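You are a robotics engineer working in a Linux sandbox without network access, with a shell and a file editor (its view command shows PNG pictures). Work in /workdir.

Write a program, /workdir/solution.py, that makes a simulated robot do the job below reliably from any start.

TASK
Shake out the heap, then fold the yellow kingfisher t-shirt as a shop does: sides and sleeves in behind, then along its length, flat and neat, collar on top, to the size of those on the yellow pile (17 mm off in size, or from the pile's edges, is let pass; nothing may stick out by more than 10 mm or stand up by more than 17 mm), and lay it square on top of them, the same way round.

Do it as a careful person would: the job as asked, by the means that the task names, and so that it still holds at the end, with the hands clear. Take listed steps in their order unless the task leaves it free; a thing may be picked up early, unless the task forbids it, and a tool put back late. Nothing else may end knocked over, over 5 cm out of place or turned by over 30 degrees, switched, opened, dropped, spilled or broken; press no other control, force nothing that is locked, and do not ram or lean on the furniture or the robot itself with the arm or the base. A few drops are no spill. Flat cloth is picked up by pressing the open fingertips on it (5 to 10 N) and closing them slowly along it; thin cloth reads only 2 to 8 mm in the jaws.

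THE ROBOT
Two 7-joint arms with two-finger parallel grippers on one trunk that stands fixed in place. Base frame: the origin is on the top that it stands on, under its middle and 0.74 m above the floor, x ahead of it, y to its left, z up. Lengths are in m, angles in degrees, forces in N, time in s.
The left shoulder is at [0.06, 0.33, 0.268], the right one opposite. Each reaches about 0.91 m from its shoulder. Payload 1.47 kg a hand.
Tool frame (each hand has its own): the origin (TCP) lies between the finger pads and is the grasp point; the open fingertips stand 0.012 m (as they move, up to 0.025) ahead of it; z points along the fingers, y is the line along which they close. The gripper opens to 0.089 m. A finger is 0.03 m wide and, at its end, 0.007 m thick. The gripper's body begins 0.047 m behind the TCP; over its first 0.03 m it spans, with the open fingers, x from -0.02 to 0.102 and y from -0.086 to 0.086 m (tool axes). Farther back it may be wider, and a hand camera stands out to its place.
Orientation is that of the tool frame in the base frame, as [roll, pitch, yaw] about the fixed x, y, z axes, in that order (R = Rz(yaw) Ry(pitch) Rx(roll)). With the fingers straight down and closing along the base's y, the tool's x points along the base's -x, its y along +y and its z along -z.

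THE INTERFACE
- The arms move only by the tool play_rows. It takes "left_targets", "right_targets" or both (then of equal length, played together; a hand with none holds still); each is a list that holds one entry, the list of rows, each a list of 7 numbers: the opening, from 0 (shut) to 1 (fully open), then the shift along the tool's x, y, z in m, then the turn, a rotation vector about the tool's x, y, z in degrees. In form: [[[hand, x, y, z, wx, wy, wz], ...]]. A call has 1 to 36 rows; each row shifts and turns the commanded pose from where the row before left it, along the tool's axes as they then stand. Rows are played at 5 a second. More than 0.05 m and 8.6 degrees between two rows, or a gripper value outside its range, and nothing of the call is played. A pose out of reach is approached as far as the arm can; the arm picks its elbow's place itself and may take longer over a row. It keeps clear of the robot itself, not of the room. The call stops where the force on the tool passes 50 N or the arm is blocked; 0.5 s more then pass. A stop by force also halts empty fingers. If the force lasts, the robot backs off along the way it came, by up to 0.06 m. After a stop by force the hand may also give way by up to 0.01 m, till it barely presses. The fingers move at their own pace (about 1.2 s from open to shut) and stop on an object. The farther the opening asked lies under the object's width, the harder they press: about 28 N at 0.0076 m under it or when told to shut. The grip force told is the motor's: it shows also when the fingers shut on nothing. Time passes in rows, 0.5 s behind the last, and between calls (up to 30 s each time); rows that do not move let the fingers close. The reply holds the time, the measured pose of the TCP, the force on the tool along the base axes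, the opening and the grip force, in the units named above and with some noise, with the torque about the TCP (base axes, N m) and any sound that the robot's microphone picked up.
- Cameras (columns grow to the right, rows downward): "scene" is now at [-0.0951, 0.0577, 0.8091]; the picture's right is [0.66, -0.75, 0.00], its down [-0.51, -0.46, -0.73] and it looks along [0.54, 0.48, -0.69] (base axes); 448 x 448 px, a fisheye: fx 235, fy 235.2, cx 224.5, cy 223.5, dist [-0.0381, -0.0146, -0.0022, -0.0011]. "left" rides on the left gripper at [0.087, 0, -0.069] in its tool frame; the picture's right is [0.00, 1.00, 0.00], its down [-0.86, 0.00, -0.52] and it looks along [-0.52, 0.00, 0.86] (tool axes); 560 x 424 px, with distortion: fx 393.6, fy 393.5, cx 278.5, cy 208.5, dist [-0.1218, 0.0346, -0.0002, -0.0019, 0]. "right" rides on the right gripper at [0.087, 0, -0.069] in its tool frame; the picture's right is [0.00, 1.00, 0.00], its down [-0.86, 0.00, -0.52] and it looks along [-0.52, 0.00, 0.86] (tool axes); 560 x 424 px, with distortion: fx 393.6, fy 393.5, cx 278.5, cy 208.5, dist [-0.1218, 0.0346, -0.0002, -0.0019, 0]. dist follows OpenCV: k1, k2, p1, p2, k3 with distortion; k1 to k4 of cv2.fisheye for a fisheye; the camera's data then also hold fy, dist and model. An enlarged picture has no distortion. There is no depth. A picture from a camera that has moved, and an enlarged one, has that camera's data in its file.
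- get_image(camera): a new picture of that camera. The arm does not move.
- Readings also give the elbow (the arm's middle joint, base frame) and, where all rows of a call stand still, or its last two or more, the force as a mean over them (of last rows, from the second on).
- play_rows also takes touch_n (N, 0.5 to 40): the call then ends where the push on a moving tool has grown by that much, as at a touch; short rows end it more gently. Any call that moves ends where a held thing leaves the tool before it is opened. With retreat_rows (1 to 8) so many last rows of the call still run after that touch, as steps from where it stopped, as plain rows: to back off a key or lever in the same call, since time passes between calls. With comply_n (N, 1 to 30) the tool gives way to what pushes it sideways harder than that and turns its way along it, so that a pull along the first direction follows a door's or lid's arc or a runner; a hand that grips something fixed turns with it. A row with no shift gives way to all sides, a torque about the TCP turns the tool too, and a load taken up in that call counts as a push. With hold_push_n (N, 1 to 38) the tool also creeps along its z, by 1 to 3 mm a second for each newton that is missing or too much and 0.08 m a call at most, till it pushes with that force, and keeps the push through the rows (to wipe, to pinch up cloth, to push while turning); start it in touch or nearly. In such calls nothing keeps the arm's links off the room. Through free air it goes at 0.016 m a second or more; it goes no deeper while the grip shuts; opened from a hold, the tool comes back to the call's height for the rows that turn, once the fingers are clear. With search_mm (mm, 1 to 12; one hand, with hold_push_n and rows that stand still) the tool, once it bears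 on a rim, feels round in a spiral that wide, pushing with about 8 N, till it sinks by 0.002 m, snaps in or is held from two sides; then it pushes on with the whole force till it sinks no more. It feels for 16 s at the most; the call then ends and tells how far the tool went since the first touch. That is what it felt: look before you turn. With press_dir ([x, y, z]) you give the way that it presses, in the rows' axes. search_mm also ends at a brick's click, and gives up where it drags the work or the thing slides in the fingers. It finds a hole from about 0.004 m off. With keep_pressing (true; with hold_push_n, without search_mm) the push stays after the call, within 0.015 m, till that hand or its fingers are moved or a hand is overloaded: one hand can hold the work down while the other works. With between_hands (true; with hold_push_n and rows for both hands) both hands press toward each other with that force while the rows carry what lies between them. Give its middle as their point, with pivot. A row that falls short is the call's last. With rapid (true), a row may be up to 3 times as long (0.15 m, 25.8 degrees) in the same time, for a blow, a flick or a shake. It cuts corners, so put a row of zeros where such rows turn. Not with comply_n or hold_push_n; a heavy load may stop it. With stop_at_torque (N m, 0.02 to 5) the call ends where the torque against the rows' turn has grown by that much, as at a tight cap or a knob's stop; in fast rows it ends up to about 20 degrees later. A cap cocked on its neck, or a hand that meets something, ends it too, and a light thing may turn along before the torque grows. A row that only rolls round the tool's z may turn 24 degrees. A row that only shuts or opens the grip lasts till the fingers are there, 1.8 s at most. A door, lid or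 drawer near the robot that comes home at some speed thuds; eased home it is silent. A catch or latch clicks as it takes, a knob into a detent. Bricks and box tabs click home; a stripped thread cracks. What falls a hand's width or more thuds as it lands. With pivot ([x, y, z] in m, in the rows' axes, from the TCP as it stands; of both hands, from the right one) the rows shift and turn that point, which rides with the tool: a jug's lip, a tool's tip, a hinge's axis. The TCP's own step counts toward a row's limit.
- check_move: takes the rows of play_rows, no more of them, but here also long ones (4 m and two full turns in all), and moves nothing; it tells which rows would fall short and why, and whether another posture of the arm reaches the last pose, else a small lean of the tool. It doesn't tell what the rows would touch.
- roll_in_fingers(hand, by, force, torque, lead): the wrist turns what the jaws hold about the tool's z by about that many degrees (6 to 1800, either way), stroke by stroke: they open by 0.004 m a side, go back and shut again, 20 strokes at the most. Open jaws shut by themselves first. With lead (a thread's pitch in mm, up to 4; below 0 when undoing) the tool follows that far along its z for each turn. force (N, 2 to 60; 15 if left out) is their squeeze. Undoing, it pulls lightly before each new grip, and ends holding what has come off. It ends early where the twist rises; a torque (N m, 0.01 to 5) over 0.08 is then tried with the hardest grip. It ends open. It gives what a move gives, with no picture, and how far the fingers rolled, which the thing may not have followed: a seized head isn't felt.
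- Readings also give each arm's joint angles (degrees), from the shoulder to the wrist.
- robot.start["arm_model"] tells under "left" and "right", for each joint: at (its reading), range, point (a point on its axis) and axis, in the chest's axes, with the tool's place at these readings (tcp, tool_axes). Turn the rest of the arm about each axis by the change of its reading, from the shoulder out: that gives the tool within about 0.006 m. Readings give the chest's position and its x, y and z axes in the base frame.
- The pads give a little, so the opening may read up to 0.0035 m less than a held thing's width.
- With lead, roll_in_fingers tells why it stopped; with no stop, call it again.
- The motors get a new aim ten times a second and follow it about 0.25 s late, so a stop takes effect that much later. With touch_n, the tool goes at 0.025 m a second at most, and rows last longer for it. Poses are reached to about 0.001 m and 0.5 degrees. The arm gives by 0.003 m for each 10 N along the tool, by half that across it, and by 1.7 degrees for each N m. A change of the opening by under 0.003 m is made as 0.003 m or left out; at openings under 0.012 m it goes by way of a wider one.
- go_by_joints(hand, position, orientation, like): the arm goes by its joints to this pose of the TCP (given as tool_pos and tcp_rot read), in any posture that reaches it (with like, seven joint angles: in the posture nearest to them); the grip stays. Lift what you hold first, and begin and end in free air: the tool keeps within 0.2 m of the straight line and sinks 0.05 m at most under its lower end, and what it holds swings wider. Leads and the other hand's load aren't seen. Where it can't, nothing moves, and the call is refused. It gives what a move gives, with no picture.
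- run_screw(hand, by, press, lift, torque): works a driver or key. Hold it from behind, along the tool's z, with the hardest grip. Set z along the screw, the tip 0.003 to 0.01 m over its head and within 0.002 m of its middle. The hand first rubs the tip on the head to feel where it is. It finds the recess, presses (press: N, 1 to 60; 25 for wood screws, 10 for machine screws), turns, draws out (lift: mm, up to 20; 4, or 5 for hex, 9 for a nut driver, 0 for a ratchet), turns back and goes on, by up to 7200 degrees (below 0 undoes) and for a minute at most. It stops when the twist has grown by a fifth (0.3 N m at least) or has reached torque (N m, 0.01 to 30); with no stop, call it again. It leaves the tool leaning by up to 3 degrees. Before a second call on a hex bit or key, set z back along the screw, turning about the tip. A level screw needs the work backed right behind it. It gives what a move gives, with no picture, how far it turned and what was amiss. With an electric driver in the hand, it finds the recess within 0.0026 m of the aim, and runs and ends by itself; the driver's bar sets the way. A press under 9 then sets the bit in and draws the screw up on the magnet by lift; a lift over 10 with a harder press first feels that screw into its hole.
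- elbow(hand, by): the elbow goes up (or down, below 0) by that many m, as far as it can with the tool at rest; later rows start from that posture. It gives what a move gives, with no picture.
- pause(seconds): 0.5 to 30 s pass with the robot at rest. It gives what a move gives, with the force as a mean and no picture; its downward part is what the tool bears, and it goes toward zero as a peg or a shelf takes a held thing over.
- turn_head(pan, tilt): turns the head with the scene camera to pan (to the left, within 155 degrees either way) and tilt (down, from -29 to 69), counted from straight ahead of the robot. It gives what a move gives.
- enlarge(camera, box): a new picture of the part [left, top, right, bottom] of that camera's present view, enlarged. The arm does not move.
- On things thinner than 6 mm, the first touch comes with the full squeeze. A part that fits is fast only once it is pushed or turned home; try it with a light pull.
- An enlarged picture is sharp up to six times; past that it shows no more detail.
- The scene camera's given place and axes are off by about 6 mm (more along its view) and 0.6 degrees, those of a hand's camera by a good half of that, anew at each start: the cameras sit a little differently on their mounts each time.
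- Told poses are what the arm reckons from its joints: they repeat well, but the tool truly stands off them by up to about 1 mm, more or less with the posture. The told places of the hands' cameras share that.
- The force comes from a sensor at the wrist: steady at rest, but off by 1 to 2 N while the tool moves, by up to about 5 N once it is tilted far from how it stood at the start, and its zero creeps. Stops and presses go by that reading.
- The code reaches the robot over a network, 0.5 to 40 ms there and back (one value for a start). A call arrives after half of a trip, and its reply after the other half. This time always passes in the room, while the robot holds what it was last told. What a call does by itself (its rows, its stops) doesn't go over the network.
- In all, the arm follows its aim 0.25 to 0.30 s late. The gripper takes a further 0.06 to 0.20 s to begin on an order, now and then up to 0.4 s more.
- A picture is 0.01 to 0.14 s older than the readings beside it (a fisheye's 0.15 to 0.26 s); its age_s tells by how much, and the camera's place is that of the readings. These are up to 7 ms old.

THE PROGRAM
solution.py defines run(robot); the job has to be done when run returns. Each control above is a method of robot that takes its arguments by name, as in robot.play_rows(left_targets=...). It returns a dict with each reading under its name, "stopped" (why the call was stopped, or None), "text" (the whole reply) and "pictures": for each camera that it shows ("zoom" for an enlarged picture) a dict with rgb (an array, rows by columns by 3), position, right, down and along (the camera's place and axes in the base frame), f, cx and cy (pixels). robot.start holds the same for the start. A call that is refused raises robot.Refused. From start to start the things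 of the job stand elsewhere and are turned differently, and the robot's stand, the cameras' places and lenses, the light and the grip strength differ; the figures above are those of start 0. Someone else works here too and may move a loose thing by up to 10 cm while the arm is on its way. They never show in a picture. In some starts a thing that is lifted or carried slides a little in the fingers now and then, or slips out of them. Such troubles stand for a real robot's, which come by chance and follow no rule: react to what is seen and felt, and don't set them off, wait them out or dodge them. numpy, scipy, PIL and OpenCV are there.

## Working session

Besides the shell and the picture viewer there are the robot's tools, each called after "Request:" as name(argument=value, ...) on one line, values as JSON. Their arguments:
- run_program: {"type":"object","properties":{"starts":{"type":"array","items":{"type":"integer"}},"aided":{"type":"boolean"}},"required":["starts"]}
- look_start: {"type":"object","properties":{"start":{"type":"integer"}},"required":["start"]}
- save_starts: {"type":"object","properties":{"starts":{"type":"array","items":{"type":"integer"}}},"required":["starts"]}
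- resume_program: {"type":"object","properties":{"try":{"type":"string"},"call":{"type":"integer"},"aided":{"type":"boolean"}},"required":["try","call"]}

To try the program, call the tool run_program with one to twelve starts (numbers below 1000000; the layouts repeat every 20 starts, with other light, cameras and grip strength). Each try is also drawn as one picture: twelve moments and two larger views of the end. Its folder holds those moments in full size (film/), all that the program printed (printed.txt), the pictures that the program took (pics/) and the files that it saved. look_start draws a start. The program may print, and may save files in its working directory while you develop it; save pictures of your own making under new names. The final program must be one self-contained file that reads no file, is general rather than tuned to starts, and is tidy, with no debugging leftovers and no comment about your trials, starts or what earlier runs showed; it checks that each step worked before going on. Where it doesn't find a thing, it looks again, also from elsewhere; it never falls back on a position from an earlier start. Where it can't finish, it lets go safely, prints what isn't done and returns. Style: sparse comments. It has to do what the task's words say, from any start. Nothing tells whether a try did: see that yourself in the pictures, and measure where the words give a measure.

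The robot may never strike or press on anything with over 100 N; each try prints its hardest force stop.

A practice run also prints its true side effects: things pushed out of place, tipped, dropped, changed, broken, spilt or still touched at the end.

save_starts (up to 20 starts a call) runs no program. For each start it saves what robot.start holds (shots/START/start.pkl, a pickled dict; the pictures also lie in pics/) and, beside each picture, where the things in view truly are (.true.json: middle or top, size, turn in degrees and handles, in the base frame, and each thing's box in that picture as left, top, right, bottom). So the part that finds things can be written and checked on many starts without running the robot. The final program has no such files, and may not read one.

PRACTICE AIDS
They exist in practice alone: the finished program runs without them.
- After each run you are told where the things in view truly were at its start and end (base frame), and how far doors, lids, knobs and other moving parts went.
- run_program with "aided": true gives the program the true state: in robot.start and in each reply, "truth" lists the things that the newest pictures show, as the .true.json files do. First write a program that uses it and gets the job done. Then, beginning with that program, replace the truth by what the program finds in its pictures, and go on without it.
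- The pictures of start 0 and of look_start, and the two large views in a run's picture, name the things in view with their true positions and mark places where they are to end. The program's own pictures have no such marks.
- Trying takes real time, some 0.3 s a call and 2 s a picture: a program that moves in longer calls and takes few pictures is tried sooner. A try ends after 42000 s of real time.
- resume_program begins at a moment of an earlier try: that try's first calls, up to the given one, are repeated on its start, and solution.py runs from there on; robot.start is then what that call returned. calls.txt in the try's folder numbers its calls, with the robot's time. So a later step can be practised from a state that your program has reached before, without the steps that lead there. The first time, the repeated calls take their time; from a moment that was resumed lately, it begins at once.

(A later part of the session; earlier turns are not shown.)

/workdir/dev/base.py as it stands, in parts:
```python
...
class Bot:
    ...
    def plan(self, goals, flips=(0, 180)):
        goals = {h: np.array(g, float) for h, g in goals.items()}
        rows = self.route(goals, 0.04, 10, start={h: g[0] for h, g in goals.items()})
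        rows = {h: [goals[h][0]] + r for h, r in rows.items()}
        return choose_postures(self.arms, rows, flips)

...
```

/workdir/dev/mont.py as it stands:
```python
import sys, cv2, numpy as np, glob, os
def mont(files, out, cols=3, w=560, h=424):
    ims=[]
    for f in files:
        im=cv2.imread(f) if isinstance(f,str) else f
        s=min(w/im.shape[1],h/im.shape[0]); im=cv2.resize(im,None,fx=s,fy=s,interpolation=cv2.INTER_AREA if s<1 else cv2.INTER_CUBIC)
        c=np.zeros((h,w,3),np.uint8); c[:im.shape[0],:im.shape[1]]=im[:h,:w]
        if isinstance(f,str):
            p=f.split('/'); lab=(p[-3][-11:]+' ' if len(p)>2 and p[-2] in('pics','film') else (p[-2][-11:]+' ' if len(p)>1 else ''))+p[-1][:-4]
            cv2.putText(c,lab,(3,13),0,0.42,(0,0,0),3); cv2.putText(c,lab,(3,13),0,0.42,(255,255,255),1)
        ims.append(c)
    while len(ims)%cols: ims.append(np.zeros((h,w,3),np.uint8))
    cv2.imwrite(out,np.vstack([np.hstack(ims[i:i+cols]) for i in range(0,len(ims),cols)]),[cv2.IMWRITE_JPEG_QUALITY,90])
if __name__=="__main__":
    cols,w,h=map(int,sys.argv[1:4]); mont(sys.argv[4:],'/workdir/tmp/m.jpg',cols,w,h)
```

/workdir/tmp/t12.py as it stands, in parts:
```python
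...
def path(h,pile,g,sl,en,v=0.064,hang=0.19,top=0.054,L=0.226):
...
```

View /workdir/tmp/m.jpg

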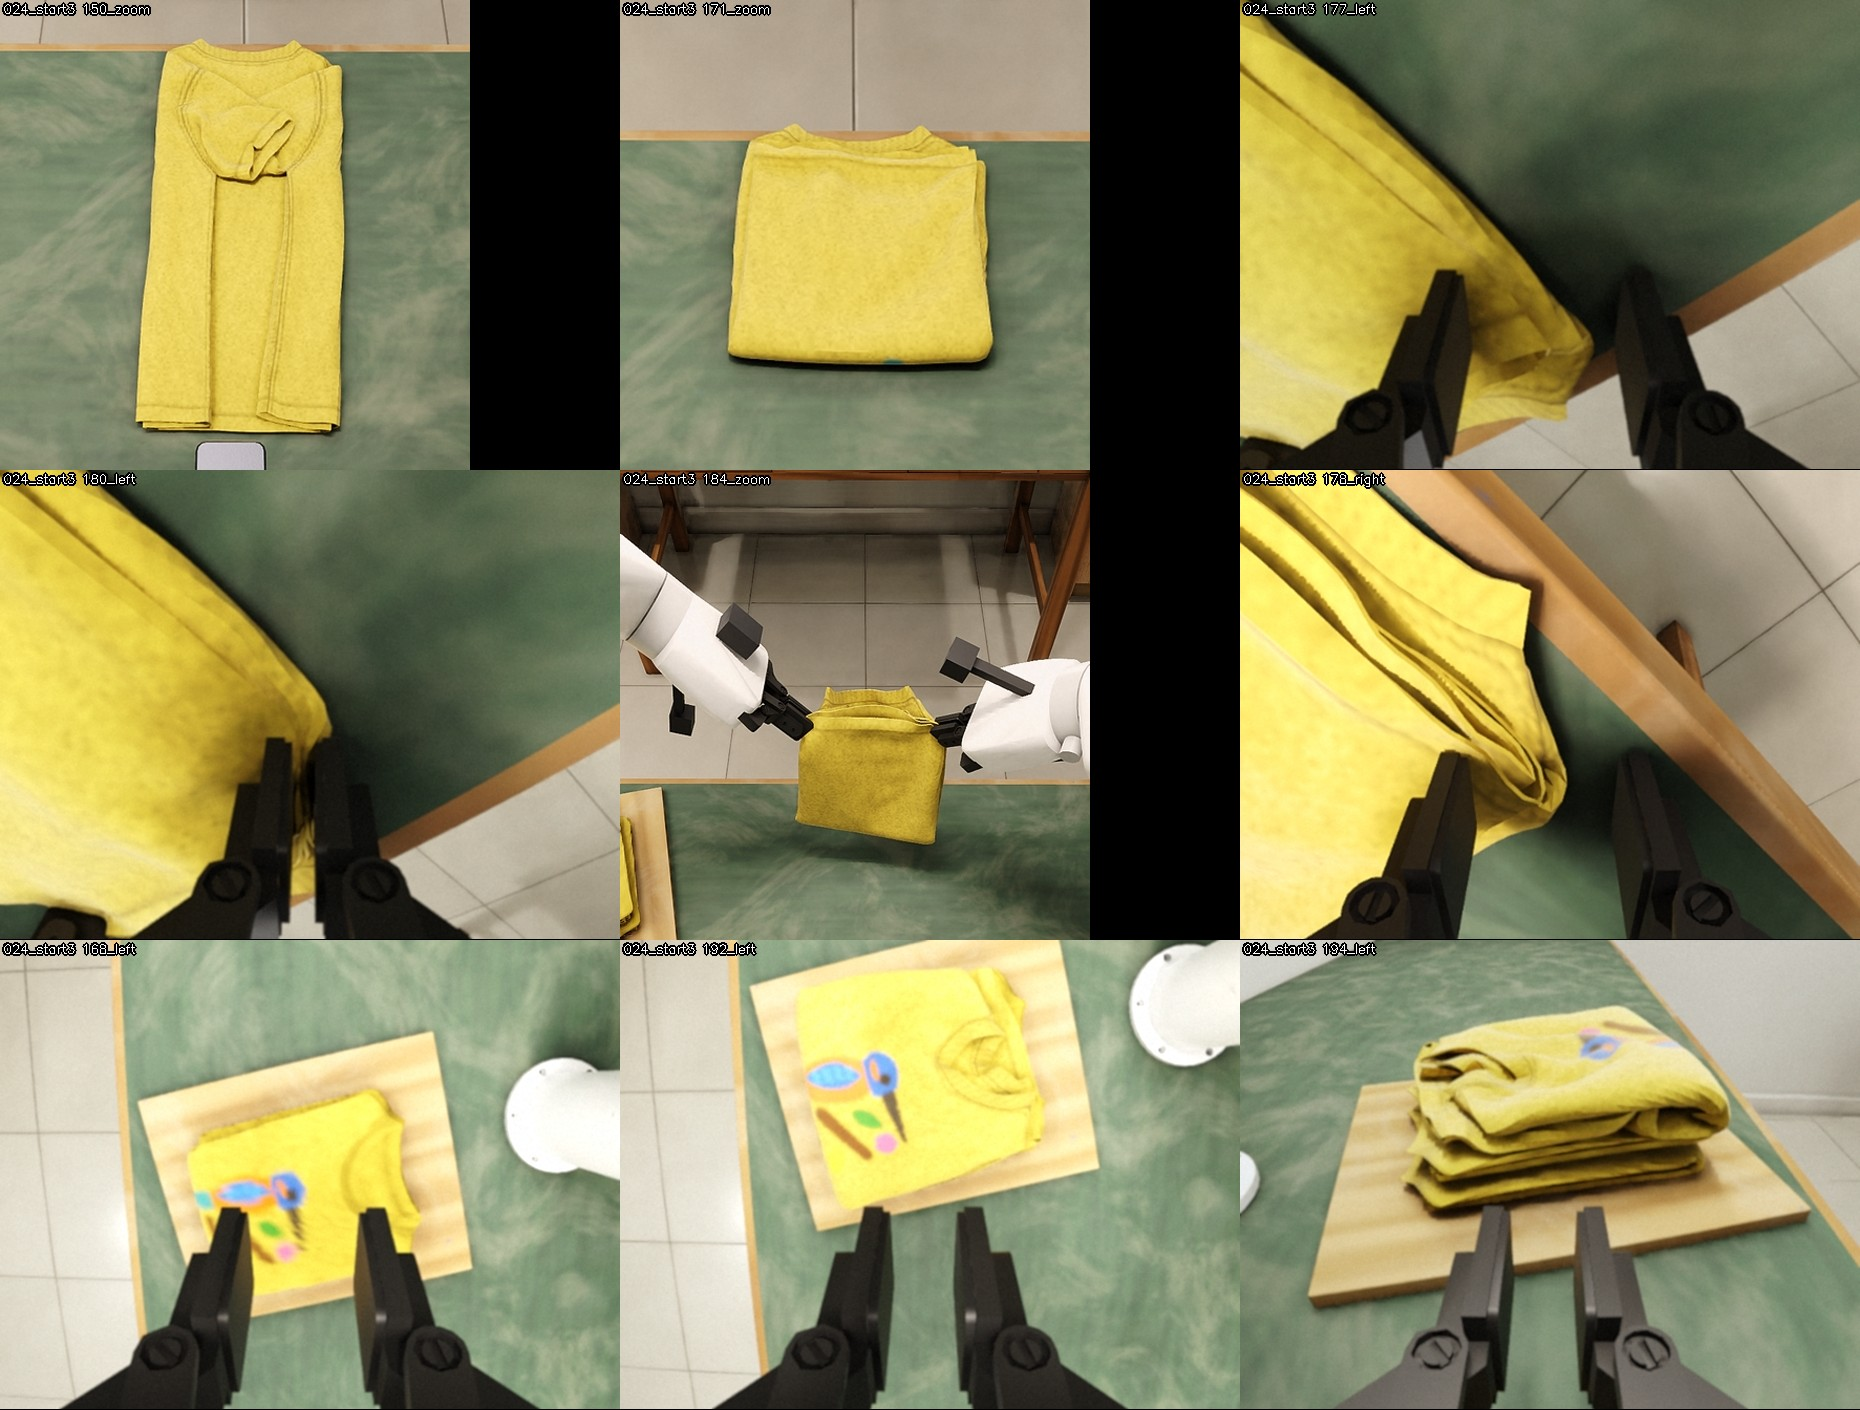

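```bash
cd /workdir && cat > tmp/t13.py <<'EOF'
import sys; sys.path.insert(0,'/workdir/tmp')
from t12 import *
for g in (25,30,35):
  for (sl,el),(sr,er) in itertools.product(((0,-80),(0,-65),(0,-35)),((20,-65),(20,-50),(35,-50),(35,-35),(20,-80))):
    r=[b.plan({'left':path('left',p,g,sl,el),'right':path('right',p,g,sr,er)})[1] for p in piles]
    print(g,(sl,el),(sr,er),np.round(r,3),flush=True)
EOF
time python3 tmp/t13.py
```

```text
25 (0, -80) (20, -65) [ 0.003  0.003 -0.003 -0.02   0.003  0.009]
25 (0, -80) (20, -50) [-0.029 -0.024 -0.003 -0.067 -0.066  0.009]
25 (0, -80) (35, -50) [-0.029 -0.024 -0.003 -0.067 -0.066  0.003]
25 (0, -80) (35, -35) [-0.034 -0.018 -0.003 -0.058 -0.091  0.003]
25 (0, -80) (20, -80) [ 0.003  0.003 -0.003  0.003  0.003  0.009]
25 (0, -65) (20, -65) [ 0.003 -0.002 -0.017 -0.02   0.003 -0.004]
25 (0, -65) (20, -50) [-0.029 -0.024 -0.017 -0.067 -0.066 -0.004]
25 (0, -65) (35, -50) [-0.029 -0.024 -0.017 -0.067 -0.066 -0.004]
25 (0, -65) (35, -35) [-0.034 -0.018 -0.017 -0.058 -0.091 -0.004]
25 (0, -65) (20, -80) [ 0.003 -0.002 -0.017  0.003  0.003 -0.004]
25 (0, -35) (20, -65) [ 0.003  0.003 -0.017 -0.02  -0.007 -0.003]
25 (0, -35) (20, -50) [-0.029 -0.024 -0.017 -0.067 -0.066 -0.003]
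25 (0, -35) (35, -50) [-0.029 -0.024 -0.017 -0.067 -0.066 -0.003]
25 (0, -35) (35, -35) [-0.034 -0.018 -0.017 -0.058 -0.091 -0.003]
25 (0, -35) (20, -80) [ 0.003  0.003 -0.017  0.003  0.003 -0.003]
30 (0, -80) (20, -65) [ 0.012  0.009 -0.001 -0.015  0.011  0.011]
30 (0, -80) (20, -50) [-0.014 -0.01  -0.001 -0.054 -0.059  0.011]
30 (0, -80) (35, -50) [-0.014 -0.01  -0.001 -0.054 -0.059  0.011]
30 (0, -80) (35, -35) [-0.014 -0.002 -0.001 -0.039 -0.074  0.011]
30 (0, -80) (20, -80) [ 0.012  0.009 -0.001  0.012  0.012  0.011]
30 (0, -65) (20, -65) [ 0.012  0.003 -0.012 -0.015  0.011  0.001]
30 (0, -65) (20, -50) [-0.014 -0.01  -0.012 -0.054 -0.059  0.001]
30 (0, -65) (35, -50) [-0.014 -0.01  -0.012 -0.054 -0.059  0.001]
30 (0, -65) (35, -35) [-0.014 -0.002 -0.012 -0.039 -0.074  0.001]
30 (0, -65) (20, -80) [ 0.012  0.003 -0.012  0.011  0.012  0.001]
30 (0, -35) (20, -65) [ 0.012  0.012 -0.007 -0.015  0.011  0.006]
30 (0, -35) (20, -50) [-0.014 -0.01  -0.007 -0.054 -0.059  0.006]
30 (0, -35) (35, -50) [-0.014 -0.01  -0.007 -0.054 -0.059  0.006]
30 (0, -35) (35, -35) [-0.014 -0.002 -0.007 -0.039 -0.074  0.006]
30 (0, -35) (20, -80) [ 0.012  0.012 -0.007  0.012  0.012  0.006]
35 (0, -80) (20, -65) [ 0.019  0.011  0.001 -0.009  0.014  0.013]
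35 (0, -80) (20, -50) [ 0.002  0.004  0.001 -0.041 -0.047  0.013]
35 (0, -80) (35, -50) [ 0.001 -0.002 -0.007 -0.041 -0.047 -0.006]
35 (0, -80) (35, -35) [ 0.001 -0.002 -0.007 -0.023 -0.056 -0.006]
35 (0, -80) (20, -80) [0.017 0.011 0.001 0.012 0.02  0.013]
35 (0, -65) (20, -65) [ 0.017  0.008 -0.007 -0.009  0.014  0.006]
35 (0, -65) (20, -50) [ 0.002  0.004 -0.007 -0.041 -0.047  0.006]
35 (0, -65) (35, -50) [ 0.001 -0.002 -0.007 -0.041 -0.047 -0.006]
35 (0, -65) (35, -35) [ 0.001 -0.002 -0.007 -0.023 -0.056 -0.006]
35 (0, -65) (20, -80) [ 0.017  0.008 -0.007  0.015  0.02   0.006]
35 (0, -35) (20, -65) [ 0.02   0.02   0.003 -0.009 -0.004  0.014]
35 (0, -35) (20, -50) [ 0.002  0.004  0.003 -0.041 -0.047  0.014]
35 (0, -35) (35, -50) [ 0.001 -0.002 -0.007 -0.041 -0.047 -0.006]
35 (0, -35) (35, -35) [ 0.001 -0.002 -0.007 -0.023 -0.056 -0.006]
35 (0, -35) (20, -80) [0.02  0.02  0.003 0.02  0.02  0.014]
real	0m42.673s
user	0m40.954s
sys	0m0.266s
```

```bash
cd /workdir && tail -32 runs/024_start3/log.txt | grep -v STATE | cut -c1-260; tail -32 runs/024_start1/log.txt | grep -v STATE | cut -c1-260; P=runs/024_start1/pics; ls $P | grep png | tail -8; python3 dev/mont.py 2 900 680 runs/024_start3/pics/192_left.png runs/024_start3/pics/194_left.png $(ls $P/*.png | tail -2)
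```

```text
package [ 0.3212 -0.015 ] -1.8 0.1966 0.2225
corners {'left': array([0.20488933, 0.0945885 ]), 'right': array([ 0.19206707, -0.09792277])} 0.17206706843523298 {'left': (0.07558046574213634), 'right': (-0.0772684631705691)} {'left': (array([0.49558406, 0.05505618]), 223.15907584635795, (0.0425974727429266
stage room -0.016 {'left': ([30.0, 15.0, 0.0, 112.0, -0.0, 53.0, 163.0], (180.0)), 'right': ([26.0, 10.0, 0.0, 118.0, 0.0, 52.0, -18.0], (0.0))}
## pressed t=259.2 real=822 
    l [0.5135, 0.0722, 0.0279] [313.0, -7.0, -7.0] F [0.2, 0.6, 2.2] op 0.0432 0.8 elb 0.2311 
    r [0.5077, -0.1152, 0.0283] [223.0, -7.0, 7.0] F [-0.8, -0.5, 3.3] op 0.0405 0.7 elb 0.2211 
    T [[0.51, -0.05, 0.006], [0.522, 0.004, 0.003], [0.444, -0.056, 0.015], [0.427, 0.0, 0.005]] neck [0.536, -0.016, 0.002] open 0.29 top 0.036
## shut t=261.8 real=864 
    l [0.5029, 0.0577, 0.0298] [313.0, -7.0, -7.0] F [1.5, 2.7, 12.7] op 0.0061 16.5 elb 0.2251 
    r [0.4988, -0.1017, 0.0298] [223.0, -7.0, 7.0] F [0.5, -3.3, 14.8] op 0.0051 5.5 elb 0.216 
    T [[0.511, -0.049, 0.007], [0.524, 0.004, 0.003], [0.447, -0.055, 0.014], [0.43, 0.0, 0.005]] neck [0.538, -0.016, 0.002] open 0.28 top 0.036
## lifted t=264.8 real=904 
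    l [0.4076, 0.0768, 0.2804] [270.0, -5.0, -45.0] F [0.2, 0.0, -0.3] op 0.0048 26.0 elb 0.0239 
    r [0.3884, -0.1092, 0.2787] [254.0, 30.0, 39.0] F [0.5, 0.7, -1.7] op 0.0041 3.0 elb -0.1 
    T [[0.433, -0.047, 0.262], [0.435, 0.012, 0.269], [0.419, -0.056, 0.192], [0.427, -0.001, 0.165]] neck [0.46, -0.007, 0.269] open 0.1 top 0.292
## laid t=272.4 real=999 
    l [0.2435, 0.4849, 0.0799] [241.0, 43.0, -29.0] F [-0.5, -1.3, 2.1] op 0.0048 25.9 elb 0.0091 [-36.4, -14.4, -44.2, 166.3, 45.6, 56.8, -53.7]
    r [0.292, 0.3102, 0.0811] [327.0, 25.0, 46.0] F [0.7, 0.8, -1.3] op 0.0024 26.0 elb 0.1128 [76.8, 41.8, 0.3, 113.1, 26.6, -28.7, -99.6]
    T [[0.279, 0.381, 0.071], [0.253, 0.413, 0.077], [0.365, 0.385, 0.062], [0.38, 0.434, 0.08]] neck [0.277, 0.408, 0.067] open 0.25 top 0.1
## released t=277.6 real=1019 
    l [0.2037, 0.5101, 0.2494] [241.0, 0.0, 0.0] F [0.1, 0.0, 0.2] op 0.018 0.0 elb -0.0481 
    r [0.4004, 0.0513, 0.251] [327.0, 0.0, -0.0] F [0.0, 0.1, 0.1] op 0.0173 0.1 elb 0.0902 
    T [[0.274, 0.379, 0.064], [0.245, 0.41, 0.071], [0.365, 0.385, 0.062], [0.38, 0.434, 0.08]] neck [0.278, 0.409, 0.064] open 0.27 top 0.099
stage room 0.084 {'left': ([-40.0, -21.0, 0.0, 114.0, 15.0, 100.0, -129.0], (0.0))}
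stage room 0.039 {'left': ([80.0, 44.0, -25.0, 109.0, -26.0, 104.0, 152.0], (0.0))}
## end t=290.4 real=1028 
    l [0.3393, 0.1664, 0.1097] [270.0, 0.0, 85.0] F [-0.1, -0.1, 0.3] op 0.018 0.0 elb 0.125 
    r [0.4003, -0.4691, 0.2994] [180.0, 0.0, -0.0] F [-0.1, 0.5, 0.2] op 0.0173 0.2 elb 0.005 
    T [[0.274, 0.379, 0.064], [0.245, 0.41, 0.071], [0.365, 0.385, 0.062], [0.38, 0.434, 0.08]] neck [0.278, 0.409, 0.064] open 0.27 top 0.099
[{'name': 'yellow kingfisher t-shirt', 'centre': [0.359, 0.419, 0.068], 'corners': [[0.457, 0.342, 0.063], [0.418, 0.536, 0.066], [0.231, 0.471, 0.066], [0.282, 0.316, 0.069]], 'top_z': 0.099, 'own_corners': [[0.274, 0.379, 0.064], [0.245, 0.41, 0.071], [0.365
package [ 0.3069 -0.0213] -1.8 0.2014 0.2171
corners {'left': array([0.19718871, 0.09556886]), 'right': array([ 0.19892842, -0.08646677])} 0.17718870929634023 {'left': (0.07365566940764043), 'right': (-0.06846677271232685)} {'left': (array([0.48631911, 0.04672822]), 223.19339548008602, (0.04)), 'right': 
stage room -0.044 {'left': ([54.0, 15.0, -25.0, 113.0, 8.0, 54.0, 159.0], (180.0)), 'right': ([-21.0, 13.0, 50.0, 119.0, -13.0, 53.0, -7.0], (0.0))}
## pressed t=284.3 real=954 
    l [0.5043, 0.063, 0.028] [313.0, -7.0, -7.0] F [0.2, 0.3, 2.6] op 0.0404 0.4 elb 0.2079 
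    r [0.4989, -0.113, 0.0285] [223.0, -7.0, 7.0] F [-0.2, -0.1, 3.6] op 0.0408 0.4 elb 0.249 
    T [[0.479, -0.047, 0.012], [0.495, 0.006, 0.008], [0.445, -0.045, 0.018], [0.42, -0.029, 0.005]] neck [0.508, -0.039, 0.002] open 0.28 top 0.035
## shut t=286.9 real=991 
    l [0.4936, 0.0491, 0.0291] [313.0, -7.0, -7.0] F [0.6, 3.8, 14.5] op 0.004 25.3 elb 0.2021 
    r [0.4891, -0.0989, 0.0301] [223.0, -7.0, 7.0] F [0.9, -3.2, 16.0] op 0.0052 6.4 elb 0.245 
    T [[0.48, -0.047, 0.011], [0.497, 0.004, 0.006], [0.446, -0.045, 0.017], [0.421, -0.029, 0.005]] neck [0.508, -0.039, 0.003] open 0.27 top 0.036
## lifted t=290.1 real=1030 
    l [0.3987, 0.0655, 0.2854] [270.0, -6.0, -45.0] F [0.1, 0.0, -0.1] op 0.0036 27.9 elb 0.0272 
    r [0.3799, -0.1081, 0.2837] [254.0, 30.0, 39.0] F [1.5, -0.4, -0.9] op 0.0044 4.1 elb -0.027 
    T [[0.387, -0.04, 0.252], [0.412, 0.006, 0.26], [0.388, -0.041, 0.19], [0.413, -0.027, 0.177]] neck [0.458, -0.024, 0.259] open 0.1 top 0.286
## laid t=297.8 real=1118 
    l [0.2477, 0.5018, 0.0803] [233.0, 39.0, -34.0] F [-0.1, 0.0, 1.4] op 0.0036 28.1 elb -0.021 [-1.1, -17.9, -78.6, 159.7, 33.5, 55.5, -48.9]
    r [0.2667, 0.3341, 0.0813] [320.0, 31.0, 42.0] F [1.4, -0.3, 0.9] op 0.0048 5.3 elb 0.0049 [-70.1, -50.6, 141.6, 110.4, 8.3, -18.0, -53.6]
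    T [[0.281, 0.399, 0.066], [0.259, 0.444, 0.07], [0.335, 0.406, 0.059], [0.36, 0.416, 0.073]] neck [0.297, 0.425, 0.061] open 0.26 top 0.112
## released t=301.4 real=1139 
    l [0.2377, 0.5118, 0.2501] [234.0, 0.0, -0.0] F [0.1, 0.1, 0.3] op 0.0176 0.0 elb -0.0831 
    r [0.3992, 0.0504, 0.2515] [320.0, 0.0, 0.0] F [0.2, 0.1, -0.2] op 0.0176 0.0 elb 0.102 
    T [[0.282, 0.399, 0.066], [0.26, 0.445, 0.071], [0.335, 0.406, 0.059], [0.361, 0.416, 0.073]] neck [0.298, 0.425, 0.06] open 0.27 top 0.112
stage room 0.083 {'left': ([-41.0, -20.0, 0.0, 113.0, 15.0, 101.0, -130.0], (0.0))}
stage room 0.038 {'left': ([80.0, 43.0, -25.0, 110.0, -27.0, 103.0, 152.0], (0.0))}
## end t=314.7 real=1149 
    l [0.3414, 0.1748, 0.1101] [270.0, -0.0, 85.0] F [0.2, 0.5, 0.6] op 0.0176 0.0 elb 0.128 
    r [0.4001, -0.4698, 0.3] [180.0, 0.0, -0.0] F [0.3, 0.5, 0.2] op 0.0176 0.0 elb 0.0041 
    T [[0.282, 0.399, 0.066], [0.26, 0.445, 0.071], [0.335, 0.406, 0.059], [0.361, 0.416, 0.073]] neck [0.298, 0.425, 0.06] open 0.27 top 0.112
[{'name': 'yellow kingfisher t-shirt', 'centre': [0.357, 0.426, 0.068], 'corners': [[0.455, 0.334, 0.067], [0.428, 0.54, 0.061], [0.245, 0.497, 0.073], [0.267, 0.332, 0.059]], 'top_z': 0.112, 'own_corners': [[0.282, 0.399, 0.066], [0.26, 0.445, 0.071], [0.335,
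190_zoom.png
192_left.png
193_right.png
195_left.png
196_right.png
199_zoom.png
207_left.png
209_left.png
```

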